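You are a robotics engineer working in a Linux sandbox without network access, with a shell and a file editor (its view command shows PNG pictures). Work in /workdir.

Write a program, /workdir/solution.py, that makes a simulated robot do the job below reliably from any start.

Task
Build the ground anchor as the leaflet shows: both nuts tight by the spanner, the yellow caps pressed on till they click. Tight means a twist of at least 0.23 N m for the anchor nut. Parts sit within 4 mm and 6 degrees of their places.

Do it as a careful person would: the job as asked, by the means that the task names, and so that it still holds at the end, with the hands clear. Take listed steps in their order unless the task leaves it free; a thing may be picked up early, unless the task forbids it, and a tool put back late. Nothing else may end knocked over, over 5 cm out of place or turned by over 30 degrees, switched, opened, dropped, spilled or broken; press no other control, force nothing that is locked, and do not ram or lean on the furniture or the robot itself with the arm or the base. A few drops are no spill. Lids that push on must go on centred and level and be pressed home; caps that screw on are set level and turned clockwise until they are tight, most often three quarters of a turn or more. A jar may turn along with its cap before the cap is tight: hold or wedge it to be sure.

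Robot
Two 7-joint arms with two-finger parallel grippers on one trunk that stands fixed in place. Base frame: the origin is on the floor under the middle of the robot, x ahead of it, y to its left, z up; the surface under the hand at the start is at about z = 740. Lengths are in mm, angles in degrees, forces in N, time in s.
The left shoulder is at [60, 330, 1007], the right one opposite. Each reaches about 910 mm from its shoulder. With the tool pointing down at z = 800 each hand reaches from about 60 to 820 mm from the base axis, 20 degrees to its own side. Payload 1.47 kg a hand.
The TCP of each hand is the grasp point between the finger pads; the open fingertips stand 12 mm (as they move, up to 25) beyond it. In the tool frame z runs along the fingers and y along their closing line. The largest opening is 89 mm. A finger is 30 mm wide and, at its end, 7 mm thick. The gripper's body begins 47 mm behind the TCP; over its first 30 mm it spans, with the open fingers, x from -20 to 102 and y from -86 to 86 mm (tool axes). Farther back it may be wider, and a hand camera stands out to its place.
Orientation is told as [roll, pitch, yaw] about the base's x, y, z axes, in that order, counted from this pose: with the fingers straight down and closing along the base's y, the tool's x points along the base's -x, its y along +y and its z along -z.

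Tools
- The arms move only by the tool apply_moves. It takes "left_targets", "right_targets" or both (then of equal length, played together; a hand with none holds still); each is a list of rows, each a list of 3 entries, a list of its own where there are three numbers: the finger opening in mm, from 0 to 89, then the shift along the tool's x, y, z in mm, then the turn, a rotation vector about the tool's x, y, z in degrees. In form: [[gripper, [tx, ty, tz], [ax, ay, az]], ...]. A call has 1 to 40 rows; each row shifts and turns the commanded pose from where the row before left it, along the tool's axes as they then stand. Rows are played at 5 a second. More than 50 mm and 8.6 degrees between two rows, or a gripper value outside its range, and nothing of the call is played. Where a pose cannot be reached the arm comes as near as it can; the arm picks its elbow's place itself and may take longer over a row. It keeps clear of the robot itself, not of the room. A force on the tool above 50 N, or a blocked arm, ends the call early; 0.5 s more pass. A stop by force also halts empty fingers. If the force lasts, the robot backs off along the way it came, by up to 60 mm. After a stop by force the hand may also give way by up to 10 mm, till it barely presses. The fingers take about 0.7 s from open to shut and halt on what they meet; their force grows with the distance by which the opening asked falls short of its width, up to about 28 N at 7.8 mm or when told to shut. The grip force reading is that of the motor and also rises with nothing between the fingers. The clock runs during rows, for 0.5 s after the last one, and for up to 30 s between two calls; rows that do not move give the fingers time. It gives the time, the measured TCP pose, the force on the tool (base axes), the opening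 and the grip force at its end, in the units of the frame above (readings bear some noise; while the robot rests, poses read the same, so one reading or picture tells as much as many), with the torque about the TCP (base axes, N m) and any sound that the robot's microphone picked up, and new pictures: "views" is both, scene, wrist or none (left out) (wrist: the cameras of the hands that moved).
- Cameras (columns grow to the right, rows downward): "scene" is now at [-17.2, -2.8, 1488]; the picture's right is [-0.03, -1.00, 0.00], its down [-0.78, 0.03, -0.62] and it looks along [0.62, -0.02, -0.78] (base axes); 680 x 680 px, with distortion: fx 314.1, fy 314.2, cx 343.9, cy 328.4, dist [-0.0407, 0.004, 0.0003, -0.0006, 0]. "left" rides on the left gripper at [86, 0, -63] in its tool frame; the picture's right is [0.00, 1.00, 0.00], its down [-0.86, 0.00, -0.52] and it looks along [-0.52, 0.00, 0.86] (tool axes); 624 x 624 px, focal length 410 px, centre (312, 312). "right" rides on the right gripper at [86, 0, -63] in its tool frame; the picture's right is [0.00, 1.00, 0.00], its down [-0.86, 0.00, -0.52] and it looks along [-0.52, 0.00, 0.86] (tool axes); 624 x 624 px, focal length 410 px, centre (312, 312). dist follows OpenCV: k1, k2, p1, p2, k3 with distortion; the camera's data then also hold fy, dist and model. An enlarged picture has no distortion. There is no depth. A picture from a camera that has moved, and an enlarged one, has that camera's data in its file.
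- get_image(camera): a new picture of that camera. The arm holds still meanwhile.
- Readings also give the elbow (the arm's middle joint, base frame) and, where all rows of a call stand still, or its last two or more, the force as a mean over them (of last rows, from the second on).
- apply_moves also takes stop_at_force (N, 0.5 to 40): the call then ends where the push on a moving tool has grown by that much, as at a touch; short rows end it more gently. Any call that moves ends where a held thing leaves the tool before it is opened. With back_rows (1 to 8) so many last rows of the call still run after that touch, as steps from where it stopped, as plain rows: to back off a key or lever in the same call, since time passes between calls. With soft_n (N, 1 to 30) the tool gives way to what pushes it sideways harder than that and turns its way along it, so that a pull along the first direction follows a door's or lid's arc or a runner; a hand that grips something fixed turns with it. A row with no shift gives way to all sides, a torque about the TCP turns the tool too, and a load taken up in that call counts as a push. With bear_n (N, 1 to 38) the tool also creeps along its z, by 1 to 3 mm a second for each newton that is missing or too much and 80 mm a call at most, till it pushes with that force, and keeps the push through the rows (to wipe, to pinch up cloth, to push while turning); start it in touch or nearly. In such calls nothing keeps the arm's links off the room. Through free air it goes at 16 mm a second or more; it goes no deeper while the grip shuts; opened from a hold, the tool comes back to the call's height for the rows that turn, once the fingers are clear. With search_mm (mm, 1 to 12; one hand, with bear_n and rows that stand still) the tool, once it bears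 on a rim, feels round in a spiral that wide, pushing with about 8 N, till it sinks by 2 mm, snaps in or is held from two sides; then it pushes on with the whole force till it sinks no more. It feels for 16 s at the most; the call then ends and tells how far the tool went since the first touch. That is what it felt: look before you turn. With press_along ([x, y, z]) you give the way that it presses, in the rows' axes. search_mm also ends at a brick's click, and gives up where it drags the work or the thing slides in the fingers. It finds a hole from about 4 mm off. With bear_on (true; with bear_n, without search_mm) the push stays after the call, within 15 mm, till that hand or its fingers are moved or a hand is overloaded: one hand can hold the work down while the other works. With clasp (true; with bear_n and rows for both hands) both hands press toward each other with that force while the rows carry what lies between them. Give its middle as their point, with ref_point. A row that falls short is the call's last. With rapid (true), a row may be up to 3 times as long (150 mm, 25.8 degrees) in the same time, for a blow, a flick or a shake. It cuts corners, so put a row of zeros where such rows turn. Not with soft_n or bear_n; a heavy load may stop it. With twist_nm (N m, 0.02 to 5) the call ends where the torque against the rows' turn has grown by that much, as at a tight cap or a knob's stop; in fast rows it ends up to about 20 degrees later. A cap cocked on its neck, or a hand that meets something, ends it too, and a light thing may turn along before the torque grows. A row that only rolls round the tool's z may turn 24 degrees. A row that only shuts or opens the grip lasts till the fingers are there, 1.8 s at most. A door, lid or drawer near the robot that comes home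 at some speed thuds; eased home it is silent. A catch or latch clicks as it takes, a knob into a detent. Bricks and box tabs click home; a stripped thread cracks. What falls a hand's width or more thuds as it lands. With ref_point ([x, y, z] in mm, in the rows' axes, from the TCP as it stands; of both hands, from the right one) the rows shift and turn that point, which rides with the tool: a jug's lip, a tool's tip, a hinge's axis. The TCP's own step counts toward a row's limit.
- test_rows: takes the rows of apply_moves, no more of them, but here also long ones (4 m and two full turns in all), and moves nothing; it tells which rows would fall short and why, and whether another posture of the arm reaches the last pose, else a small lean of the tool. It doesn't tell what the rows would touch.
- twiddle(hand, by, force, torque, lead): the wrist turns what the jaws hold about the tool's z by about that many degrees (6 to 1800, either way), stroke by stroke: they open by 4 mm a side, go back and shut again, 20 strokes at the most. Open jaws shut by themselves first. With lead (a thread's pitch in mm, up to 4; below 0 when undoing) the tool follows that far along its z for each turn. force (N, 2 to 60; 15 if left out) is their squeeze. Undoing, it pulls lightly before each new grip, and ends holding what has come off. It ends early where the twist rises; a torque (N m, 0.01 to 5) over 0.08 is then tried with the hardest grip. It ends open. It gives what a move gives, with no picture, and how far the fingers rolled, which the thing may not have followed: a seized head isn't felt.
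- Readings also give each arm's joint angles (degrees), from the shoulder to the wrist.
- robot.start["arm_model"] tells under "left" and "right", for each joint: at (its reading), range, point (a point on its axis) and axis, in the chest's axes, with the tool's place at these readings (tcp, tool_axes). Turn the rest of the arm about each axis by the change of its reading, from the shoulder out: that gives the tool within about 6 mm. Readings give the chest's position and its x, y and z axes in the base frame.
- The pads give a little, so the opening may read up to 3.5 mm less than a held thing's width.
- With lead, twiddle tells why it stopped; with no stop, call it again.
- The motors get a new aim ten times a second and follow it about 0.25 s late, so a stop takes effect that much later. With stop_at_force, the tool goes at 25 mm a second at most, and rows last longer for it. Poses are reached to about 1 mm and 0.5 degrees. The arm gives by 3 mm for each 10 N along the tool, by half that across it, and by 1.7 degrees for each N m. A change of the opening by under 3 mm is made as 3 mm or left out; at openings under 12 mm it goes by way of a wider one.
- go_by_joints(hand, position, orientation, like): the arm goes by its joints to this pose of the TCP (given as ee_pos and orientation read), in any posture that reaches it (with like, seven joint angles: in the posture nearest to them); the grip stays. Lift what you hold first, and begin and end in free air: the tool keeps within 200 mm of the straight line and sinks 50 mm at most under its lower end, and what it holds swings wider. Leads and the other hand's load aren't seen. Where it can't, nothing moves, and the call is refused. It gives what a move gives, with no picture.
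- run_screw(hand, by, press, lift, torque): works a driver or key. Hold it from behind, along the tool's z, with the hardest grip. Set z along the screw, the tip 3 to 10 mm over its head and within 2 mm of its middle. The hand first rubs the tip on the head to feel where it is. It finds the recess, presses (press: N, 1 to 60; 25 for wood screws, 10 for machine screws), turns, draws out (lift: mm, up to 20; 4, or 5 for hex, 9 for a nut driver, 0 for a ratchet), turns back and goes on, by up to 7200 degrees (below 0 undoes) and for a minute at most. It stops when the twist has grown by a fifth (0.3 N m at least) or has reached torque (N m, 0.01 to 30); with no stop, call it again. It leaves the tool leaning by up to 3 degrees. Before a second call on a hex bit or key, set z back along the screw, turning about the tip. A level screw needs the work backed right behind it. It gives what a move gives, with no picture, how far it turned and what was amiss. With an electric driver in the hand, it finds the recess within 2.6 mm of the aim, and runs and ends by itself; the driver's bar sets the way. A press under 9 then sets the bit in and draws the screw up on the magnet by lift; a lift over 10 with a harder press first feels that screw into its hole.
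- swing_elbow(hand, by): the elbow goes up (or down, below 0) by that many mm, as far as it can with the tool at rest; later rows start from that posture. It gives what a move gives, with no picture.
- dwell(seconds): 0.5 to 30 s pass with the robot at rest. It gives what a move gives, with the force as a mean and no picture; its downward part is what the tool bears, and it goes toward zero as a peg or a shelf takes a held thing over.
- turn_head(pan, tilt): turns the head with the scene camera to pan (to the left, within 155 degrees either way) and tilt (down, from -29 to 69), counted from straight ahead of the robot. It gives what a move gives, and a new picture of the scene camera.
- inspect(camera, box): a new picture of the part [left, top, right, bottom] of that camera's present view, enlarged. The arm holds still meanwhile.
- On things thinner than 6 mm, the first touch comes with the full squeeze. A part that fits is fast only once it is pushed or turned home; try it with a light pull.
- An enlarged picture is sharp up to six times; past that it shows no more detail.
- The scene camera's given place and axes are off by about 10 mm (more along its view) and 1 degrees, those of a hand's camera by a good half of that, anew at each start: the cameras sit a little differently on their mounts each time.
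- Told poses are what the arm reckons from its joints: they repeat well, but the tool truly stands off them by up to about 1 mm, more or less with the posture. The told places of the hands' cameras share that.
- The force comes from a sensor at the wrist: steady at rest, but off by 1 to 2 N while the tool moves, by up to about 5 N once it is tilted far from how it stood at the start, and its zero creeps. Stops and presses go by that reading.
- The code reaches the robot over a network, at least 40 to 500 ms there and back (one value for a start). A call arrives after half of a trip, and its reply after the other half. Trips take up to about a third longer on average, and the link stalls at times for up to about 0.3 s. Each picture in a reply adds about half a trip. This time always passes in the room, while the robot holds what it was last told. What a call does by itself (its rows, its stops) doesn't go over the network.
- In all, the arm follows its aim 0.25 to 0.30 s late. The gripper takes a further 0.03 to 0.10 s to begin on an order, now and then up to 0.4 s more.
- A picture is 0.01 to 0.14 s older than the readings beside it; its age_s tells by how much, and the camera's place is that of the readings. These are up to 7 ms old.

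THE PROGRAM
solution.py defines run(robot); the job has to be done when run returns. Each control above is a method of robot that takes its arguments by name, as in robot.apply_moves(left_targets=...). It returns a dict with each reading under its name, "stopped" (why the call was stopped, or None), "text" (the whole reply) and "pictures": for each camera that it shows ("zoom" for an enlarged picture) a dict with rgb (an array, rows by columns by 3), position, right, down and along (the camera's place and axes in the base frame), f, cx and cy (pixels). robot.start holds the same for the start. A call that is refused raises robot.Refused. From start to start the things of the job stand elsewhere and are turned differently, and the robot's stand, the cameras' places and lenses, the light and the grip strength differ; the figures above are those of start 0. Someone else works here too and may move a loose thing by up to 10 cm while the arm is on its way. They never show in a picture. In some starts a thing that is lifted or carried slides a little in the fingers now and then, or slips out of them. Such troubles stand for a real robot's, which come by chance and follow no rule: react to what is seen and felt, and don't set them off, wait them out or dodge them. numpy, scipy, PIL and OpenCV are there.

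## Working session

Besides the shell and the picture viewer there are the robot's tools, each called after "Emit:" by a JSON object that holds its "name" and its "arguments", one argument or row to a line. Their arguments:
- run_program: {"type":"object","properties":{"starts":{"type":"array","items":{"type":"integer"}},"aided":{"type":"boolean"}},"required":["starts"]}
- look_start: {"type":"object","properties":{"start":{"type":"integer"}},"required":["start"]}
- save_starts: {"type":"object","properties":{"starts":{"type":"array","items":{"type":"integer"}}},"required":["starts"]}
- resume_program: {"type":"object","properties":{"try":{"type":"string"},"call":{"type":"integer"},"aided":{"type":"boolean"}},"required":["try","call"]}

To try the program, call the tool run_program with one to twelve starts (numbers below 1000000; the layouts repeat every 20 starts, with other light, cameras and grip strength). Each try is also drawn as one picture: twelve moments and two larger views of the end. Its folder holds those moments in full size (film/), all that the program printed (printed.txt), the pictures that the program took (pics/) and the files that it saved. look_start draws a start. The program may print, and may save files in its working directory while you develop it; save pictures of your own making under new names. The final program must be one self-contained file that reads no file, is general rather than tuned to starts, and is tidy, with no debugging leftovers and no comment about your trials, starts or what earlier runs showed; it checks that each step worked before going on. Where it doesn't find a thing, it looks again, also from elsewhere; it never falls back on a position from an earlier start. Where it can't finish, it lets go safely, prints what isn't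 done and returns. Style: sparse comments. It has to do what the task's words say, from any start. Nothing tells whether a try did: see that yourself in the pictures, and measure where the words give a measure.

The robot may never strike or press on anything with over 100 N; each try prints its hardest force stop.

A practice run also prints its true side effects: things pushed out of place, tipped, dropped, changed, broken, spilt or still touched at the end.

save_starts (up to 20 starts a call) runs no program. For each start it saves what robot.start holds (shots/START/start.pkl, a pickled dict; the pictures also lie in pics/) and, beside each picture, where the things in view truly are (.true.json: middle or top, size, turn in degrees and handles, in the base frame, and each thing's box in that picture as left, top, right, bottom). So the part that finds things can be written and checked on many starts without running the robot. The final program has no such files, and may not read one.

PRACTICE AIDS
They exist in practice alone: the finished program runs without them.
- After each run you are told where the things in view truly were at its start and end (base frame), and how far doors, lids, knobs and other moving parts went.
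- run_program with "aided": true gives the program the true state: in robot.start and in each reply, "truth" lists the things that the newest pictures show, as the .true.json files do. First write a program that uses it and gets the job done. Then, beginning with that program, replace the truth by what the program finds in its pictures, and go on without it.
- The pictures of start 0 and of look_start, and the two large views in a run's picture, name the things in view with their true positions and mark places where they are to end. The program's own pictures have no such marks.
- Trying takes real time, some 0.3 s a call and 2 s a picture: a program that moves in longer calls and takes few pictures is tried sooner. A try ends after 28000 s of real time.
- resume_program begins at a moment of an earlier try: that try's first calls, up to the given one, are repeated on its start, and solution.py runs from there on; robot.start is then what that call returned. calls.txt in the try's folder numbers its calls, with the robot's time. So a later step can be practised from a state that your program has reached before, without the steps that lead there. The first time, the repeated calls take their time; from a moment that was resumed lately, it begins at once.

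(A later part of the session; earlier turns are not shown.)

View /tmp/m.png

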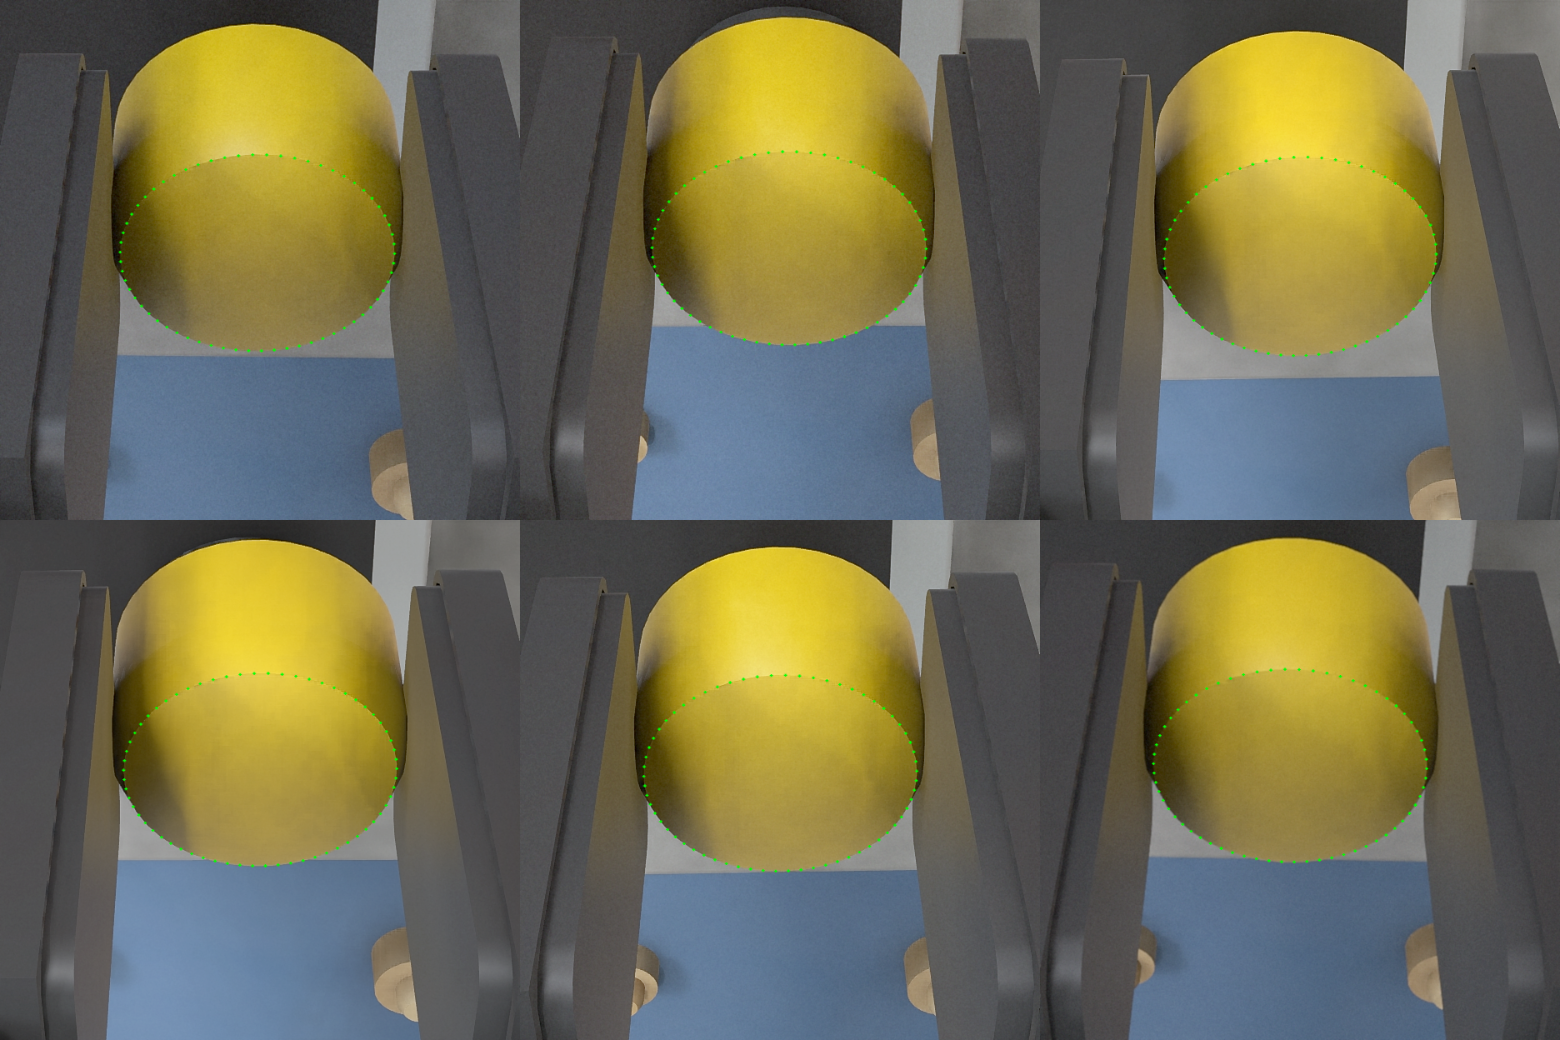

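```bash
cd /workdir/dev && wc -l *.py *.sh && cat p1_geometry.py p2_vision.py
```

```text
   49 base.py
   84 dv.py
  115 hook.py
   13 mont.py
   28 off.py
  140 p1_geometry.py
  290 p2_vision.py
  145 p3_arm.py
  331 p4_job.py
  303 p5_steps.py
   13 t1.py
   56 t2.py
    3 build.sh
    2 last.sh
    5 mk.sh
 1577 total
"""Builds the ground anchor: ring, clamp, washers, nuts tightened by the spanner, caps.

Lengths are in mm, angles in degrees, forces in N, twists in N m.
"""
import re
from functools import partial

import cv2
import numpy as np
from scipy.optimize import least_squares
from scipy.spatial.transform import Rotation

UP = np.array([0.0, 0.0, 1.0])
DOWN = np.diag([-1.0, 1.0, -1.0])
TABLE_Z = 740.0
SHOULDER = (60.0, 330.0)
OPEN = 89.0

# The anchor's frame lies in the middle of the plate's four rivet heads, x toward the studs.
RIVETS = np.array([[a * 49.0, b * 53.0, 0.0] for a in (-1, 1) for b in (-1, 1)])
STUDS = (np.array([34.0, 22.0, 0.0]), np.array([34.0, -22.0, 0.0]))
GROOVE_X = 14.0
SLAB_BOX = (-76.0, 79.0, -95.0, 95.0)
BOARD_BOX = (-171.0, 129.0, -320.0, 320.0)
TABLE, BOARD, SLAB, PLATE = -52.7, -41.7, -6.7, -0.7
CLAMP_TOP, WASHER_TOP, NUT_TOP, STUD_TOP, CAP_TOP = 19.3, 22.3, 30.3, 33.3, 39.4
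BLOCKS = [(BOARD_BOX, BOARD), (SLAB_BOX, SLAB), ((-58, 58, -62, 62), PLATE), ((21, 47.5, -38, 38), 5.3),
          ((1.5, 7.5, -30, 30), 5.3), ((29, 39, 17, 27), STUD_TOP), ((29, 39, -27, -17), STUD_TOP)]
PITCH = 1.5
FINGER_TWIST, TIGHT_TWIST = 0.06, 0.45


class Trouble(Exception):
    """A step did not work out."""


# ---------------------------------------------------------------- geometry

def turn(vector):
    return Rotation.from_rotvec(np.asarray(vector, float), degrees=True).as_matrix()


def spin(angle):
    return turn([0.0, 0.0, angle])


def vector_of(matrix):
    return Rotation.from_matrix(matrix).as_rotvec(degrees=True)


def wrap(angle, period=360.0):
    return (angle + period / 2) % period - period / 2


def norm(v):
    return float(np.linalg.norm(v))


def unit(v):
    return v / np.maximum(np.linalg.norm(v, axis=-1, keepdims=True), 1e-9)


def lean_and_yaw(matrix):
    """Splits a rotation into a turn about the vertical and the lean that follows it."""
    axis = np.cross(UP, matrix[:, 2])
    lean = unit(axis) * np.degrees(np.arctan2(norm(axis), matrix[2, 2]))
    flat = turn(-lean) @ matrix
    return lean, float(np.degrees(np.arctan2(flat[1, 0], flat[0, 0])))


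class Pose:
    def __init__(self, p=(0, 0, 0), R=np.eye(3)):
        self.p, self.R = np.array(p, float), np.array(R, float)

    def __matmul__(self, other):
        return Pose(self(other.p), self.R @ other.R)

    def __call__(self, points):
        return np.asarray(points, float) @ self.R.T + self.p

    def inv(self):
        return Pose(-self.R.T @ self.p, self.R.T)

    def shifted(self, by):
        return Pose(self.p + by, self.R)

    def raised(self, by):
        return self.shifted(by * UP)

    def turned(self, vector, about):
        R = turn(vector)
        return Pose(about + R @ (self.p - about), R @ self.R)

    @property
    def yaw(self):
        return lean_and_yaw(self.R)[1]

    @property
    def tilt(self):
        return norm(lean_and_yaw(self.R)[0])


def hand_axes(yaw, lean=(0, 0, 0)):
    return turn(lean) @ spin(yaw) @ DOWN


def hand_yaw(pose):
    return lean_and_yaw(pose.R @ DOWN)[1]


def tip_reach(opening):
    """How far the fingertips stand beyond the TCP."""
    return np.sqrt(55.0 ** 2 - (opening / 2 - 9.5) ** 2) - 29.7


def line(a, b, z=0.0, n=10, trim=0.1):
    a, b = np.array([*a, z], float), np.array([*b, z], float)
    return np.hstack([a + np.linspace(trim, 1 - trim, n)[:, None] * (b - a), np.tile(unit(b - a), (n, 1))])


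def arc(centre, rx, ry=None, start=0, end=360, z=0.0, n=24):
    ry = ry or rx
    t = np.radians(start + (np.arange(n) + 0.5) / n * (end - start))
    points = np.stack([centre[0] + rx * np.cos(t), centre[1] + ry * np.sin(t), np.full(n, z)], 1)
    return np.hstack([points, unit(np.stack([-rx * np.sin(t), ry * np.cos(t), 0 * t], 1))])


def chain(corners, z=0.0, n=10, trim=0.1):
    return np.vstack([line(a, b, z, n, trim) for a, b in zip(corners, corners[1:])])


def box(x0, x1, y0, y1, z=0.0, n=10):
    return chain([(x0, y0), (x1, y0), (x1, y1), (x0, y1), (x0, y0)], z, n)


def inside(points, limits, margin=0.0):
    x, y = points[..., 0], points[..., 1]
    return (x > limits[0] - margin) & (x < limits[1] + margin) & (y > limits[2] - margin) & (y < limits[3] + margin)


# ---------------------------------------------------------------- pictures

CAMERA_TILT = np.radians(31.14)
CAMERA_MOUNT = Pose([86.0, 0.0, -63.0], np.array([
    [0.0, -np.cos(CAMERA_TILT), -np.sin(CAMERA_TILT)],
    [1.0, 0.0, 0.0],
    [0.0, -np.sin(CAMERA_TILT), np.cos(CAMERA_TILT)]]))


def told_camera(picture):
    axes = np.stack([picture["right"], picture["down"], picture["along"]], 1)
    return Pose(picture["position"], Rotation.from_matrix(axes).as_matrix())


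class View:
    """A picture with the place of its camera."""

    def __init__(self, picture, camera, tool=None, opening=None, gains=1.0):
        self.image = picture["rgb"].astype(np.float32) * np.float32(gains)
        self.camera, self.tool, self.opening = camera, tool, opening
        self.f = np.array([picture["f"], picture.get("fy", picture["f"])])
        self.centre = np.array([picture["cx"], picture["cy"]]) - 0.5
        self.dist = picture.get("dist")

    def pixels(self, points, camera=None):
        q = (camera or self.camera).inv()(points)
        u = q[..., :2] / np.maximum(q[..., 2:], 1.0)
        if self.dist is not None:
            r2 = np.minimum((u ** 2).sum(-1, keepdims=True), 4.0)
            u = u * (1 + self.dist[0] * r2 + self.dist[1] * r2 ** 2)
        return self.centre + self.f * u

    def scale(self, point):
        return self.f[0] / max(self.camera.inv()(point)[2], 1.0)

    def shows(self, points):
        """Which points lie in the picture and are not hidden by the hand's own fingers."""
        u = self.pixels(points)
        seen = (u > 2).all(-1) & (u < np.array(self.image.shape[1::-1]) - 3).all(-1)
        if self.tool is not None:
            q, eye = self.tool.inv()(points), self.tool.inv()(self.camera.p)
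            tip, half = tip_reach(self.opening), self.opening / 2
            for x in (15.5, 5.0, -5.0, -15.5):
                t = (x - eye[0]) / np.minimum(q[..., 0] - eye[0], -1e-6)
                y, z = np.abs(eye[1] + t * (q[..., 1] - eye[1])), eye[2] + t * (q[..., 2] - eye[2])
                thickness = 8.0 + 7.0 * (z < tip - 9) + 2.0 * np.maximum(tip - 36 - z, 0)
                seen &= ~((t < 1) & (z < tip + 0.5) & (y > half) & (y < half + thickness))
        return seen

    def colours(self, points, image=None):
        u = self.pixels(points).astype(np.float32)
        flat = u.reshape(-1, u.shape[-2], 2)
        image = self.image if image is None else image
        values = cv2.remap(image, flat[..., 0], flat[..., 1], cv2.INTER_LINEAR, borderMode=cv2.BORDER_REPLICATE)
        return values.reshape(u.shape[:-1] + image.shape[2:])


def blueness(rgb):
    return (rgb[..., 2] - rgb[..., 0]) / (rgb.sum(-1) + 20)


def redness(rgb):
    return (rgb[..., 0] - rgb[..., 1] - np.abs(rgb[..., 1] - rgb[..., 2])) / (rgb.sum(-1) + 20)


def yellowness(rgb):
    return (rgb[..., 1] - rgb[..., 2] - np.abs(rgb[..., 0] - rgb[..., 1])) / (rgb.sum(-1) + 20)


def tones(rgb):
    return 16 * np.sqrt(rgb + 4)


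def red_tones(rgb):
    return 150 * np.clip(redness(rgb), -0.05, 0.4)[..., None]


class Shape:
    """The edges of a thing (points with their directions) in its own frame, and its colour."""

    def __init__(self, name, edges, patches, colour, period=360, blur=0.5, feature=tones, tube=0.0):
        self.name, self.edges, self.colour = name, edges, colour
        self.patches = np.array([[x, y, 0.0] for x, y in patches])
        self.period, self.blur, self.feature, self.tube = period, blur, feature, tube
        self.radius = np.linalg.norm(edges[:, :2], axis=1).max() + tube

    def outline(self, pose, eye):
        points, along = pose(self.edges[:, :3]), self.edges[:, 3:] @ pose.R.T
        if not self.tube:
            return points, along
        side = self.tube * unit(np.cross(along, points - eye))
        return np.vstack([points + side, points - side]), np.vstack([along, along])

    def coloured(self, view, pose):
        points = pose(self.patches)
        points = points[view.shows(points)]
        return len(points) > 0 and bool(self.colour(np.median(view.colours(points), axis=0)))


def edge_field(view, shape, centre, half, mm):
    """Edge directions (as doubled angles) on a level plane around centre."""
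    steps = [np.arange(-n, n + 1) * mm for n in np.ceil(np.asarray(half) / mm).astype(int)]
    x, y = np.meshgrid(centre[0] + steps[0], centre[1] + steps[1], indexing="ij")
    points = np.stack([x, y, np.full_like(x, centre[2])], -1)
    smooth = cv2.GaussianBlur(view.image, (0, 0), max(0.5, 0.4 * mm * view.scale(centre)))
    image = cv2.GaussianBlur(shape.feature(view.colours(points, smooth)).astype(np.float32), (0, 0), 0.7)
    gx, gy = np.gradient(np.atleast_3d(image), axis=(0, 1))
    field = ((gx + 1j * gy) ** 2).mean(-1)
    strength = np.sqrt(np.abs(field)) + 1e-6
    seen = view.shows(points)
    floor = max(1.2, 2.5 * np.median(strength[seen])) if seen.any() else 1.0
    return field / (strength * (strength + floor)) * seen, points


def match(view, shape, centre, reach, yaws=None, count=1):
    """The best level poses of a shape within reach of centre, as (score, pose)."""
    mm = shape.blur
    centre = np.asarray(centre, float)
    n = int(shape.radius / mm) + 5
    field, points = edge_field(view, shape, centre, np.broadcast_to(reach, 2) + n * mm, mm)
    real, imag = np.float32(field.real), np.float32(field.imag)
    step = min(10.0, np.degrees(2 * mm / shape.radius))
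    if not shape.period:
        yaws = [0.0]
    elif yaws is None or yaws[1] - yaws[0] >= shape.period:
        yaws = np.arange(0, shape.period, step)
    else:
        yaws = np.linspace(*yaws, int(np.ceil((yaws[1] - yaws[0]) / step)) // 2 * 2 + 1)
    best, best_yaw = None, None
    for yaw in yaws:
        edge, along = shape.outline(Pose(R=spin(yaw)), view.camera.p - centre)
        kernel = np.zeros((2 * n + 1, 2 * n + 1), complex)
        cell = np.round(edge[:, :2] / mm).astype(int) + n
        np.add.at(kernel, (cell[:, 0], cell[:, 1]), -(along[:, 0] + 1j * along[:, 1]) ** 2 / len(edge))
        score = sum(cv2.matchTemplate(a, cv2.GaussianBlur(np.float32(b), (0, 0), 0.7), cv2.TM_CCORR)
                    for a, b in ((real, kernel.real), (imag, kernel.imag)))
        if best is None:
            best, best_yaw = score, np.full(score.shape, yaw)
        best_yaw[score > best] = yaw
        best = np.maximum(best, score)
    found = []
    for _ in range(count):
        i, j = np.unravel_index(best.argmax(), best.shape)
        if best[i, j] < 0:
            break
        found.append((float(best[i, j]), Pose(points[i + n, j + n], spin(best_yaw[i, j]))))
        gap = int(0.4 * shape.radius / mm)
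        best[max(i - gap, 0):i + gap + 1, max(j - gap, 0):j + gap + 1] = -1
    return found


def nearest_edges(view, image, points, along, span):
    """Looks across each outline point for an edge; gives its pixel, the normal and a weight."""
    u = view.pixels(points)
    tangent = unit(view.pixels(points + 0.05 * along) - u)
    normal = tangent[:, ::-1] * [1, -1]
    s = np.arange(-np.ceil(span) - 1, np.ceil(span) + 1.1, 0.5)
    profile = 0
    for offset in (-3, -1.5, 0, 1.5, 3):
        at = np.float32(u[:, None] + s[None, :, None] * normal[:, None] + offset * tangent[:, None])
        profile = profile + cv2.remap(image, at[..., 0], at[..., 1], cv2.INTER_LINEAR,
                                      borderMode=cv2.BORDER_REPLICATE) / 5
    profile = np.atleast_3d(profile)
    slope = np.sqrt(((profile[:, 2:] - profile[:, :-2]) ** 2).mean(-1))
    s = s[2:-2]
    before, here, after = slope[:, :-2], slope[:, 1:-1], slope[:, 2:]
    peaks = np.sqrt(here) * ((here >= before) & (here > after)) * np.exp(-(s / span) ** 2)
    row, k = np.arange(len(u)), peaks.argmax(1)
    a, b, c = before[row, k], here[row, k], after[row, k]
    shift = s[k] + np.clip(0.25 * (a - c) / np.minimum(a - 2 * b + c, -1e-6), -0.5, 0.5)
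    weight = np.clip((b - 0.7) / 2.0, 0, 1) * (peaks[row, k] > 0)
    return u + shift[:, None] * normal, normal, weight


def refine(views, shape, start, leeway, prior=None):
    """Fits a shape's pose to the edges in the views; gives the pose and the share of edges that agree.

    leeway: the expected error of the prior pose (sideways, in height, in tilt).
    """
    prior = prior or start
    sigma = np.array([leeway[0], leeway[0], leeway[1], leeway[2], leeway[2], 30.0 if shape.period else 1e-3])
    images = [cv2.GaussianBlur(shape.feature(v.image).astype(np.float32), (0, 0), 1.0) for v in views]

    def posed(x):
        return Pose(prior.p + x[:3], turn(x[3:]) @ prior.R)

    x = np.r_[start.p - prior.p, vector_of(start.R @ prior.R.T)]
    support = 0.0
    for width in np.array([3.0, 2.0, 1.2, 0.7, 0.5, 0.5]) * shape.blur:
        seen = []
        for view, image in zip(views, images):
            points, along = shape.outline(posed(x), view.camera.p)
            shown = view.shows(points)
            if shown.sum() < 0.25 * len(points):
                continue
            scale = view.scale(posed(x).p)
            span = max(width * scale, 2.0)
            seen.append((view, shown, scale, span, *nearest_edges(view, image, points[shown], along[shown], span)))
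        if not seen:
            return start, 0.0

        def misses(x):
            return np.concatenate([
                ((view.pixels(shape.outline(posed(x), view.camera.p)[0][shown]) - u) * normal).sum(1) / scale
                for view, shown, scale, _, u, normal, _ in seen])

        weight = np.concatenate([s[6] for s in seen])
        spread = np.concatenate([np.full(len(s[6]), s[3] / s[2] / 3) for s in seen])
        for _ in range(4):
            r = misses(x)
            J = np.stack([(misses(x + 0.01 * e) - r) / 0.01 for e in np.eye(6)], 1)
            w = weight / (1 + (r / spread) ** 2) / spread ** 2 * 16 * len(seen) / len(r)
            x = x - np.linalg.solve(J.T @ (w[:, None] * J) + np.diag(sigma ** -2), J.T @ (w * r) + x / sigma ** 2)
        support = float(np.mean(weight * (np.abs(misses(x)) < 1.5 * spread)))
    return posed(x), support


def ring_of(radius, n=8):
    return arc((0, 0), radius, n=n)[:, :2]


def is_metal(rgb):
    return abs(blueness(rgb)) < 0.13


HEXAGON = [17 / np.sqrt(3) * np.array([np.cos(a), np.sin(a)]) for a in np.radians(np.arange(0, 361, 60))]
JAW_ANGLE = -15.0
JAW_EDGES = np.vstack([line((1, 8.7), (12.5, 8.7), trim=0), line((1, -8.7), (12, -8.7), trim=0),
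                       arc((0, 0), 8.7, start=90, end=270, n=16)])
JAW_EDGES = np.hstack([JAW_EDGES[:, :3] @ spin(JAW_ANGLE).T, JAW_EDGES[:, 3:] @ spin(JAW_ANGLE).T])
HEAD_EDGES = np.vstack([
    JAW_EDGES,
    chain([(-17, -10.5), (-14.1, -12.5), (-9, -15.3), (-5.2, -16.6), (-0.5, -16.8), (1.8, -16.5), (6, -15.2),
           (8.7, -13.8)], n=2, trim=0.25),
    chain([(13.4, 9.7), (12.1, 11.4), (9.4, 14), (6.2, 16.1), (3.8, 17.1), (0.8, 17.8), (-3, 18), (-6.9, 17.4),
           (-9.8, 16.3), (-15, 13.7), (-19.2, 11.4)], n=2, trim=0.25)])
SHANK_Y, SHANK_HOLD = 2.0, -70.0
SPANNER_EDGES = np.vstack([
    HEAD_EDGES, line((-48, 8.9), (-102, 8.5), -1.5, n=20), line((-48, -4.9), (-102, -4.4), -1.5, n=20),
    chain([(-134.4, 13), (-141, 16.9), (-146, 17.8), (-151, 16.9), (-155.7, 14.6)], -1.0, n=3, trim=0.2),
    chain([(-159, -4.6), (-155, -8.9), (-149, -11.6), (-143.7, -11.6), (-138.3, -9.5), (-132.3, -6.2)],
          -1.0, n=3, trim=0.2)])

RIVET = Shape("rivet", arc((0, 0), 4.45, n=40), [(0, 0)], is_metal, period=0, blur=0.3)
RIVET_SET = Shape("plate", np.vstack([arc(r, 4.45, n=20) for r in RIVETS]), RIVETS[:, :2], is_metal, blur=0.8)
STUD_PAIR = Shape("studs", np.vstack([arc((0, y), r, z=z, n=28) for y in (-22, 22) for r, z in ((4, 0), (5, -1))]),
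                  [(0, -22), (0, 22)], is_metal, period=180, blur=0.25)
BOW = arc((-22, 0), 42, 46, 90, 270, n=36)
RING_SHAPE = Shape("ring", np.vstack([
    line((0, -34), (0, 34), n=18, trim=0.03), arc((-12, 34), 12, start=0, end=90, n=4),
    line((-12, 46), (-22, 46), n=2, trim=0.25), BOW, line((-22, -46), (-12, -46), n=2, trim=0.25),
    arc((-12, -34), 12, start=270, end=360, n=4)]),
    [*BOW[::4, :2], (0, -25), (0, 0), (0, 25)], lambda rgb: redness(rgb) > 0.07,
    blur=1.5, feature=red_tones, tube=5.9)
CLAMP_SHAPE = Shape("clamp", np.vstack([box(-33, 14, -38, 38, n=16), arc((0, 22), 5.5, n=20), arc((0, -22), 5.5, n=20)]),
              [(x, y) for x in (-25, -12) for y in (-28, 0, 28)] + [(5, 0)],
              lambda rgb: rgb.max() < 110 and is_metal(rgb), blur=0.7)
WASHER_SHAPE = Shape("washer", np.vstack([arc((0, 0), r, z=z, n=n) for r, z, n in (
    (12.7, 0, 56), (13, -0.3, 56), (5.6, 0, 24), (5.3, -0.3, 24))]), ring_of(9), is_metal, period=0, blur=0.3)
NUT_SHAPE = Shape("nut", np.vstack([chain(HEXAGON, n=8, trim=0.15), arc((0, 0), 5.3, n=24)]), ring_of(7),
            lambda rgb: blueness(rgb) < -0.08 or rgb.max() > 235, period=60, blur=0.35)
CAP_SHAPE = Shape("cap", arc((0, 0), 11.3, n=64), ring_of(7), lambda rgb: yellowness(rgb) > 0.12 and blueness(rgb) < -0.2,
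            period=0, blur=0.5)
SPANNER_SHAPE = Shape("spanner", SPANNER_EDGES, [(x, SHANK_Y) for x in (-15, -30, -55, -70, -85, -100, -135)],
                is_metal, blur=1.2)
HEAD_SHAPE = Shape("spanner", HEAD_EDGES, [(-14, 0), (-14, 6), (-3, 13), (-3, -12)], is_metal, blur=0.4)


def find_slab(view, centre, reach, mm=3.0):
    """The pose of the grey block on the blue board, or None."""
    x, y = np.meshgrid(*[c + np.arange(-r, r, mm) for c, r in zip(centre, reach)], indexing="ij")
    points = np.stack([x, y, np.full_like(x, centre[2])], -1)
    seen = view.shows(points)
    rgb = view.colours(points, cv2.GaussianBlur(view.image, (0, 0), 1.0))
    shade = np.where(seen & (rgb.sum(-1) > 90), blueness(rgb), -1.0)
    level = np.sort(shade.ravel())[-int(12000 / mm ** 2)]
    blue, grey = np.float32(shade > level - 0.09), np.float32(np.abs(shade - level + 0.2) < 0.1)
    i, j = np.mgrid[-135:135.1:mm, -135:135.1:mm]
    best = 1.35, None
    for yaw in range(-30, 31, 5):
        local = np.stack([i, j, 0 * i], -1) @ spin(yaw)
        block = np.float32(inside(local, SLAB_BOX, -4))
        around = np.float32(inside(local, SLAB_BOX, 22) & ~inside(local, SLAB_BOX, 4))
        score = sum(cv2.filter2D(a, -1, k / k.sum(), borderType=cv2.BORDER_CONSTANT)
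                    for a, k in ((grey, block), (blue, around)))
        if score.max() > best[0]:
            best = score.max(), Pose(points[np.unravel_index(score.argmax(), score.shape)], spin(yaw))
    return best[1]
```

```bash
cd /workdir/dev && cat p3_arm.py
```

```text
# ---------------------------------------------------------------- arms

class Arm:
    """One arm with its camera. aim is the commanded pose, pose the measured one."""

    def __init__(self, robot, side):
        self.robot, self.side = robot, side
        self.sign = 1 if side == "left" else -1
        self.reply, self.lens = robot.start, robot.start["pictures"][side]
        self.aim, self.grip = self.pose, OPEN
        self.mount, self.gains = CAMERA_MOUNT, 1.0
        self.anchor = None
        self.part, self.held, self.origin = None, None, None
        self.clicks = 0

    def reading(self, name):
        return np.array(self.reply[f"{self.side}_{name}"], float)

    @property
    def pose(self):
        angles = Rotation.from_euler("xyz", self.reading("orientation"), degrees=True)
        return Pose(self.reading("ee_pos"), angles.as_matrix() @ DOWN)

    @property
    def width(self):
        return float(self.reading("gripper_width"))

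    def call(self, control, **arguments):
        try:
            self.reply = getattr(self.robot, control)(**arguments)
        except self.robot.Refused as refusal:
            raise Trouble(f"{control} was refused: {refusal}") from refusal
        self.clicks += bool(re.search(r"heard:.*(snap|click)", self.reply["text"]))
        return self.reply

    def bearing(self, point):
        return np.degrees(np.arctan2(point[1] - self.sign * SHOULDER[1], point[0] - SHOULDER[0]))

    def roll(self, pose):
        """About how far the wrist is rolled from the middle of its range in that pose."""
        return wrap(hand_yaw(pose) - self.bearing(pose.p) - 180)

    @staticmethod
    def route(start, goal, step, swing=None):
        (lean0, yaw0), (lean1, yaw1) = lean_and_yaw(start.R @ DOWN), lean_and_yaw(goal.R @ DOWN)
        swing = wrap(yaw1 - yaw0) if swing is None else swing
        n = int(np.ceil(max(norm(goal.p - start.p) / step, np.hypot(swing, norm(lean1 - lean0)) / 7.7, 1)))
        return [Pose(start.p + t * (goal.p - start.p), hand_axes(yaw0 + t * swing, lean0 + t * (lean1 - lean0)))
                for t in np.arange(1, n + 1) / n]

    def play(self, poses, grip=None, **options):
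        """Goes through the poses; tells whether it got to the last one without a stop."""
        if grip is not None:
            self.grip = float(np.clip(grip, 0, OPEN))
        for first in range(0, len(poses), 40):
            path = [self.aim] + poses[first:first + 40]
            steps = [a.inv() @ b for a, b in zip(path, path[1:])]
            rows = [[self.grip, s.p.tolist(), vector_of(s.R).tolist()] for s in steps]
            self.call("apply_moves", **{f"{self.side}_targets": rows}, **options)
            if self.reply["stopped"]:
                self.aim = self.nearest_on(path)
                self.follow(0.0)
                return False
            self.aim = path[-1]
            if not self.follow(0.4 if max(norm(s.p) for s in steps) > 1.9 else 0.0):
                return False
        return True

    def follow(self, share):
        """Draws the reckoned aim toward the measured pose; tells whether the two roughly agreed."""
        miss, twist = self.pose.p - self.aim.p, vector_of(self.pose.R @ self.aim.R.T)
        if norm(miss) > (1.3 if share else 5.0) or norm(twist) > 2.5:
            share = 1.0
        self.aim = Pose(self.aim.p + share * miss, turn(share * twist) @ self.aim.R)
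        return norm(miss) < 6 and norm(twist) < 3

    def nearest_on(self, path):
        here, best = self.pose, None
        for a, b in zip(path, path[1:]):
            for t in np.linspace(0, 1, 41):
                q = Pose(a.p + t * (b.p - a.p), turn(t * vector_of(b.R @ a.R.T)) @ a.R)
                gap = norm(q.p - here.p) + 0.3 * norm(vector_of(q.R @ here.R.T))
                if best is None or gap < best[0]:
                    best = gap, q
        return best[1]

    def move(self, *goals, step=30.0, grip=None, rest=1, **options):
        poses = [self.aim]
        for goal in goals:
            poses += self.route(poses[-1], goal, step)
        return self.play(poses[1:] + poses[-1:] * rest, grip, **options)

    def travel(self, goal, height, grip=None):
        """Goes to the goal with the TCP no lower than height on the way, and the wrist turning the way it can."""
        swing = wrap(hand_yaw(goal) - hand_yaw(self.aim))
        if norm(goal.p[:2] - self.aim.p[:2]) < 12 and abs(swing) < 12:
            return self.move(goal, grip=grip)
        rolled = self.sign * self.reading("joint angles")[6]
        wanted = self.roll(goal) - rolled + self.bearing(goal.p) - self.bearing(self.aim.p)
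        swing += 360 * round((wanted - swing) / 360)
        up, over = (pose.raised(max(0.0, height - pose.p[2])) for pose in (self.aim, goal))
        return self.play(self.route(self.aim, up, 30) + self.route(up, over, 30, swing)
                         + self.route(over, goal, 30) + [goal], grip)

    def rise(self, by):
        return self.move(self.aim.raised(by), step=8, rest=0)

    def feel(self, goal, force, step=1.5):
        """Moves slowly toward the goal till the push grows by force; tells whether it got there."""
        return self.move(goal, step=step, rest=0, stop_at_force=force)

    def bear(self, force, rows=3, **options):
        """Pushes along the fingers with that force."""
        self.call("apply_moves", **{f"{self.side}_targets": [[self.grip, [0, 0, 0], [0, 0, 0]]] * rows},
                  bear_n=force, **options)
        self.aim = self.pose

    def twiddle(self, by, **options):
        self.call("twiddle", hand=self.side, by=by, **options)
        self.aim, self.grip = self.pose, self.width
        return bool(self.reply["stopped"])

        self.play([self.aim] * 4, opening)

    def view_pose(self, point, distance, yaw, pitch=0.0, roll=0.0):
        """The tool pose that shows the point in the middle of the picture."""
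        axes = hand_axes(yaw, spin(yaw) @ [roll, pitch, 0])
        return Pose(np.asarray(point) - axes @ self.mount([0, 0, distance]), axes)

    def look(self, point=None, radius=None):
        """A picture from the hand's camera, enlarged around the point if one is given."""
        if point is None:
            picture = self.robot.get_image(camera=self.side)["pictures"][self.side]
        else:
            whole = View(self.lens, self.pose @ self.mount)
            size = whole.image.shape[0]
            half = int(np.clip(1.12 * radius * whole.scale(point), size / 12, size / 2))
            u = np.clip(np.round(whole.pixels(point)), half, size - half).astype(int).tolist()
            frame = [u[0] - half, u[1] - half, u[0] + half, u[1] + half]
            picture = self.robot.inspect(camera=self.side, box=frame)["pictures"]["zoom"]
        tool = Pose(self.pose.p, told_camera(picture).R @ CAMERA_MOUNT.R.T)
        return View(picture, tool @ self.mount, tool, self.width, self.gains)
```

```bash
cd /workdir/dev && cat p4_job.py
```

```text
# ---------------------------------------------------------------- parts

class Grip:
    """A way to hold a part: the tool's pose in the part's frame and the width between the pads."""

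    def __init__(self, point, yaw, tips, width, play=5.0, cost=0.0):
        self.hold = Pose([point[0], point[1], tips + tip_reach(width)], hand_axes(yaw))
        self.width, self.opening, self.cost = width, min(width + 2 * play, OPEN), cost


class Part:
    """height: of its frame over a flat surface; rest: the same over the board as it lies ready."""

    def __init__(self, shape, height, rest, side, grips, leeway=(8.0, 4.0, 1.0), close_shape=None):
        self.shape, self.height, self.rest, self.side = shape, height, rest, side
        self.grips, self.leeway, self.name = grips, leeway, shape.name
        self.close_shape = close_shape or shape
        self.round = shape.period != 360

    def blocks(self, place):
        points, tube = place(self.shape.edges[:, :3]), self.shape.tube
        groups = points[:, None] if tube else [points]
        return [((g[:, 0].min() - tube, g[:, 0].max() + tube, g[:, 1].min() - tube, g[:, 1].max() + tube),
                 place.p[2] + tube) for g in groups]


def bow_grips():
    for point in arc((-22, 0), 42, 46, 115, 245, n=13):
        yaw = np.degrees(np.arctan2(point[4], point[3]))
        for flip in (0, 180):
            yield Grip(point, yaw + flip, -4.0, 13.5, play=7.0, cost=abs(point[1]) / 400)


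def round_grips(step, tips, width):
    return [Grip((0, 0), yaw, tips, width) for yaw in range(0, 360, step)]


RING = Part(RING_SHAPE, 6.0, 10.0, 1, list(bow_grips()), leeway=(8.0, 5.0, 8.0))
CLAMP = Part(CLAMP_SHAPE, 14.0, 14.0, 1,
             [Grip((-9.5, 0), yaw, -7.0, 47.0, play=4.0) for yaw in (90, 270)]
             + [Grip((-9.5, 0), yaw, -6.0, 76.0, play=4.0, cost=0.05) for yaw in (0, 180)])
WASHER = Part(WASHER_SHAPE, 3.0, 11.0, -1, round_grips(15, -6.0, 26.0))
NUT = Part(NUT_SHAPE, 8.0, 14.0, -1, round_grips(60, -6.5, 17.0))
CAP = Part(CAP_SHAPE, 16.2, 16.2, -1, round_grips(15, -10.0, 26.0))
SPANNER = Part(SPANNER_SHAPE, 7.0, 17.0, 0, [Grip((SHANK_HOLD, SHANK_Y), 180, -8.5, 13.5)], close_shape=HEAD_SHAPE)


def locate(view, shape, guess, reach, leeway, yaw_range=6):
    """The shape's pose near the guess, or None."""
    for _, level in match(view, shape, guess.p, reach, (guess.yaw - yaw_range, guess.yaw + yaw_range), 2):
        start = Pose(level.p, turn(lean_and_yaw(guess.R)[0]) @ (level.R if shape.period else spin(guess.yaw)))
        pose, support = refine([view], shape, start, leeway, Pose(guess.p, start.R))
        if support > 0.5 and shape.coloured(view, pose):
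            return pose
    return None


# ---------------------------------------------------------------- the workplace

class Bench:
    """Getting about, finding the anchor, and finding, taking and putting down the parts."""

    def __init__(self, robot):
        self.robot = robot
        self.left, self.right = Arm(robot, "left"), Arm(robot, "right")
        self.rough = None
        self.blocks, self.fitted = list(BLOCKS), []

    def ground(self, points, margin=0.0):
        """The height of what stands fast under the points, all in the anchor's frame."""
        heights = np.full(np.shape(points)[:-1], TABLE)
        for limits, top in self.blocks:
            heights = np.maximum(heights, np.where(inside(points, limits, margin), top, TABLE))
        return heights

    def go(self, arm, goal, grip=None):
        cruise = (arm.anchor or self.rough).p[2] + STUD_TOP + 55
        if not arm.travel(goal, cruise, grip):
            raise Trouble("a move was cut short")

    def park(self, arm):
        height = self.rough.p[2] + 230 if self.rough else arm.aim.p[2]
        y = (self.rough.p[1] if self.rough else 0.0) * 0.5 + arm.sign * 400
        arm.travel(Pose([330.0, y, height], hand_axes(arm.sign * 120)), height - 80)

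    def use(self, arm):
        other = self.right if arm is self.left else self.left
        if self.rough is None:
            self.find_anchor()
        if abs(other.aim.p[1] - self.rough.p[1]) < 330:
            self.park(other)
        if arm.anchor is None:
            self.calibrate(arm)

    # ---- the anchor

    def find_anchor(self):
        picture = self.robot.start["pictures"]["scene"]
        for head in ((0, 55), (25, 50), (-25, 50), None):
            view = View(picture, told_camera(picture))
            slab = find_slab(view, [450.0, 0.0, TABLE_Z - TABLE + SLAB], (400, 550))
            if slab:
                self.rough = slab.raised(-SLAB)
                return
            if head:
                self.park(self.left)
                self.park(self.right)
                picture = self.robot.turn_head(pan=head[0], tilt=head[1])["pictures"]["scene"]
        raise Trouble("the slab was not found")

    def survey(self, arm):
        """A wide view of the slab from the hand, and the anchor's rough pose in it."""
        near = arm.anchor or self.rough
        for about, pitch in ((90, 20), (135, 12), (60, 12)):
            self.go(arm, arm.view_pose(near.p, 330, arm.sign * about, pitch))
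            view = arm.look()
            slab = find_slab(view, near.raised(SLAB).p, (220, 240), 2.0)
            if slab:
                return view, slab.raised(-SLAB)
        raise Trouble("the hand's camera does not show the slab")

    @staticmethod
    def sight_rivets(view, anchor, reach, yaw_range):
        """The poses of the rivet heads that can be made out, by their numbers."""
        found = match(view, RIVET_SET, anchor.p, reach, (anchor.yaw - yaw_range, anchor.yaw + yaw_range))
        sighted = {}
        for k, point in enumerate(found[0][1](RIVETS) if found else ()):
            for score, start in match(view, RIVET, point, 3.5):
                pose, support = refine([view], RIVET, start, (3.0, 0.01, 0.01))
                if score > 0.25 and support > 0.5:
                    sighted[k] = pose.p
        return sighted

    def calibrate(self, arm):
        """Finds the camera's true place on the hand and the anchor's pose from several views of the rivets."""
        view, first = self.survey(arm)
        grey = np.median(view.colours(first(box(-68, 70, -80, 80, SLAB, n=20)[:, :3])), axis=0)
        arm.gains = arm.gains * grey.mean() / grey
        sigma = np.array([6, 6, 6, 0.7, 0.7, 0.7, 20, 20, 8, 8])

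        def unpack(x):
            return CAMERA_MOUNT @ Pose(x[:3], turn(x[3:6])), Pose(first.p + x[6:9], spin(x[9]) @ first.R)

        def misses(x):
            mount, anchor = unpack(x)
            return np.concatenate([(view.pixels(anchor(RIVETS[k]), view.tool @ mount) - u) / view.scale(anchor.p)
                                   for view, k, u in sightings])

        x, sightings, anchor = np.zeros(10), [], first
        views = [(280, 90, 20, 0, (0, 0)), (280, 90, 20, 0, (0, 110)), (280, 90, 20, 0, (0, -110)),
                 (175, 90, 0, 0, (0, 0)), (210, 30, 0, 0, (0, 0)), (210, 60, 0, 20, (0, 0)), (210, 120, 0, -20, (0, 0)),
                 (190, 180, 0, 0, (0, 0)), (200, 235, 0, 0, (0, 0)), (260, 135, 0, 0, (0, 0)),
                 (190, 150, 24, 0, (0, 0)), (230, 60, 10, 0, (-50, 0)), (230, 110, -10, 0, (0, 0))]
        for count, (distance, about, pitch, roll, aside) in enumerate(views, 1):
            self.go(arm, arm.view_pose(anchor([*aside, 0]), distance, arm.sign * about, pitch, roll), OPEN)
            view = arm.look(anchor.p, 80)
            sighted = self.sight_rivets(view, anchor, 14 if sightings else 22, 2 if sightings else 8)
            if len(sighted) >= 3:
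                sightings += [(view, k, view.pixels(point)) for k, point in sighted.items()]
                x = least_squares(lambda x: np.r_[misses(x) / 0.6, x / sigma], x, loss="soft_l1").x
                arm.mount, anchor = unpack(x)
            if count >= 9 and len(sightings) >= 26 and np.median(np.abs(misses(x))) < 0.4:
                arm.anchor = anchor
                return
        raise Trouble("the rivets could not be made out")

    def find_again(self, arm):
        """Finds the anchor anew by its rivets, in case it has been moved."""
        rough = self.survey(arm)[1]
        for about in (90, 150, 210):
            stand = arm.view_pose(rough.p, 230, arm.sign * about)
            self.go(arm, stand.shifted(-50 * stand.R[:, 0]))
            sighted = self.sight_rivets(arm.look(rough.p, 80), rough, 14, 8)
            if len(sighted) >= 3:
                seen, model = np.array(list(sighted.values())), RIVETS[list(sighted)]
                R = spin(Pose(R=Rotation.align_vectors(seen - seen.mean(0), model - model.mean(0))[0].as_matrix()).yaw)
                arm.anchor = Pose(seen.mean(0) - R @ model.mean(0), R)
                return
        raise Trouble("the rivets could not be made out")

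    def see(self, arm, part, place, leeway, reach=5, yaw_range=8):
        """Looks for the part at its place on the anchor, from other sides if need be; gives its pose or None."""
        guess = arm.anchor @ place
        middle = guess(part.shape.edges[:, :3].mean(0))
        for about in (180, 110, 40) if part.round else (90, 150, 210):
            self.go(arm, arm.view_pose(middle, 140 + 1.5 * part.shape.radius, arm.sign * about), max(arm.grip, 60))
            view = arm.look(middle, part.shape.radius + reach + 3)
            pose = locate(view, part.shape, guess, reach, leeway, 30 if part.round else yaw_range)
            if pose:
                return pose
        return None

    # ---- finding and taking parts

    def candidates(self, arm, part):
        """Looks over the workplace, the likelier spots first, and yields the poses of what may be the part."""
        side = part.side or -1
        board, table = [BOARD + part.rest], [TABLE + part.height]
        spots = [(0, 205 * side, board), (-100, 0, board)][::1 if part.side else -1]
        spots += [(0, 0, [PLATE + part.height, CLAMP_TOP + part.height, board[0]]), (-20, -205 * side, board),
                  (-110, 205 * side, table), (60, 205 * side, table), (-20, 400 * side, table)]
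        doubtful = []
        for x, y, levels in spots:
            centre = arm.anchor([x, y, BOARD])
            self.go(arm, arm.view_pose(centre, 340, arm.anchor.yaw + arm.sign * 90, 22), OPEN)
            view = arm.look(centre, 135)
            for level in levels:
                for score, start in match(view, part.shape, arm.anchor([x, y, level]), 150, count=5):
                    if score > 0.3 and part.shape.coloured(view, start):
                        pose, support = refine([view], part.shape, start, (5.0, *part.leeway[1:]))
                        if support > 0.4 and self.lies_free(part, arm.anchor.inv() @ pose):
                            if score + support > 1.4:
                                yield view, pose
                            else:
                                doubtful.append((score + support, view, pose))
        for _, view, pose in sorted(doubtful, key=lambda find: -find[0]):
            yield view, pose

    def lies_free(self, part, local):
        under = self.ground(local(part.shape.edges[:, :3])).max()
        built_in = any(other is part and norm((place.p - local.p)[:2]) < 12 for other, place in self.fitted)
        return not built_in and -30 < local.p[2] - part.height - under < 30

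    def crowding(self, arm, view, part, pose, grip):
        """How much stands in the fingers' way for this grip; infinite where the hand must not go."""
        tool, half, tip = pose @ grip.hold, grip.opening / 2, tip_reach(grip.width)
        hull = [(x, s * (half + y), tip - z) for x in np.linspace(-15, 15, 7) for s in (-1, 1)
                for y, z in ((-3, 0), (2, 0), (7, 0), (14, 10), (14, 35), (18, 40), (40, 60))]
        hull += [(x, y, -47) for x in (-20, 40, 103) for y in (-30, 0, 30)]
        q = arm.anchor.inv()(tool(hull))
        q[:, 2] += max(0.0, (arm.anchor.inv() @ pose).p[2] - part.height - q[:, 2].min())
        if (self.ground(q, 1.0) > q[:, 2] + 2.5).any() or q[:, 0].max() > BOARD_BOX[1] + 45:
            return np.inf
        soles = tool([(x, s * y, tip) for x in np.linspace(-18, 18, 13) for s in (-1, 1)
                      for y in np.linspace(grip.width / 2 + 2, half + 11, 7)])
        rgb = view.colours(soles)
        other = blueness(rgb) < 0.08
        if part is RING:
            other &= redness(rgb) < 0.05
        return float(other.mean()) + max(0.0, q[:, 0].max() - BOARD_BOX[1]) / 400

    def choose_grip(self, arm, view, part, pose, place):
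        best = np.inf, None
        for grip in part.grips:
            roll = max(abs(arm.roll(at @ grip.hold)) for at in ([pose, arm.anchor @ place] if place else [pose]))
            if roll < 160:
                cost = grip.cost + (roll / 200) ** 4 / 4 + self.crowding(arm, view, part, pose, grip)
                best = min(best, (cost, grip), key=lambda option: option[0])
        return best[1]

    def take(self, arm, part, place=None):
        """Picks the part up, with a grip that also suits the place where it is to go."""
        if arm.part is part:
            return
        failed = []
        for _ in range(5):
            for view, pose in self.candidates(arm, part):
                if sum(norm(pose.p - point) < 10 for point in failed) >= 2:
                    continue
                grip = self.choose_grip(arm, view, part, pose, place)
                if grip:
                    if self.grasp(arm, part, pose, grip, view):
                        return
                    failed.append(pose.p)
                    break
            else:
                break
        raise Trouble(f"no {part.name} could be picked up")

    def grasp(self, arm, part, pose, grip, overview):
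        shape = part.close_shape
        self.go(arm, (pose @ grip.hold).raised(26), grip.opening)
        view = arm.look(pose(shape.edges[:, :3].mean(0)), shape.radius + 9)
        near = locate(view, shape, pose, 8, part.leeway)
        if near is None:
            return False
        if part in (RING, SPANNER) and norm(near.p - pose.p) < 5:
            near = refine([view, overview], part.shape, near, part.leeway)[0]
        goal = near @ grip.hold
        arm.move(goal.raised(14))
        arm.feel(goal, 4, step=3)
        floor = near.p[2] - part.height + tip_reach(grip.width)
        if arm.pose.p[2] < max(goal.p[2], floor) + 1.8:
            arm.set_grip(grip.width - 10)
            if -4.5 < arm.width - grip.width < 3:
                arm.part, arm.held, arm.origin = part, arm.pose.inv() @ near, near
                arm.rise(14)
                return True
            arm.set_grip(grip.opening)
        arm.rise(30)
        return False

    def in_hand(self, arm, view=None):
        """Looks how the part now sits in the fingers; tells how far it has slid."""
        part, shape = arm.part, arm.part.close_shape
        view = view or arm.look((arm.pose @ arm.held)(shape.edges[:, :3].mean(0)), shape.radius + 8)
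        leeway = {RING: (3.0, 4.0, 8.0), SPANNER: (3.0, 1.0, 0.7)}.get(part, (2.0, 1.0, 3.0))
        pose = locate(view, shape, view.tool @ arm.held, 8, leeway)
        if pose is None:
            raise Trouble(f"the {part.name} is not seen in the fingers")
        before, arm.held = arm.held, view.tool.inv() @ pose
        return norm(arm.held.p - before.p)

    @staticmethod
    def let_go(arm):
        arm.set_grip(arm.width + 8)
        arm.part = None
        arm.rise(30)

    def put_back(self, arm):
        """Sets what the hand holds down where it was taken from."""
        self.go(arm, arm.origin.raised(16) @ arm.held.inv())
        try:
            self.in_hand(arm)
        except Trouble:
            pass
        goal = arm.origin @ arm.held.inv()
        arm.move(goal.raised(10))
        arm.feel(goal.raised(-3), 2.5)
        self.let_go(arm)

    def free_hand(self, arm):
        """After a mishap: lifts the hand clear and puts back what it still holds."""
        arm.aim = arm.pose
        if arm.part and arm.reading("grasp_force") < 8:
            arm.part = None
        arm.rise(30)
        if arm.part:
            self.put_back(arm)
```

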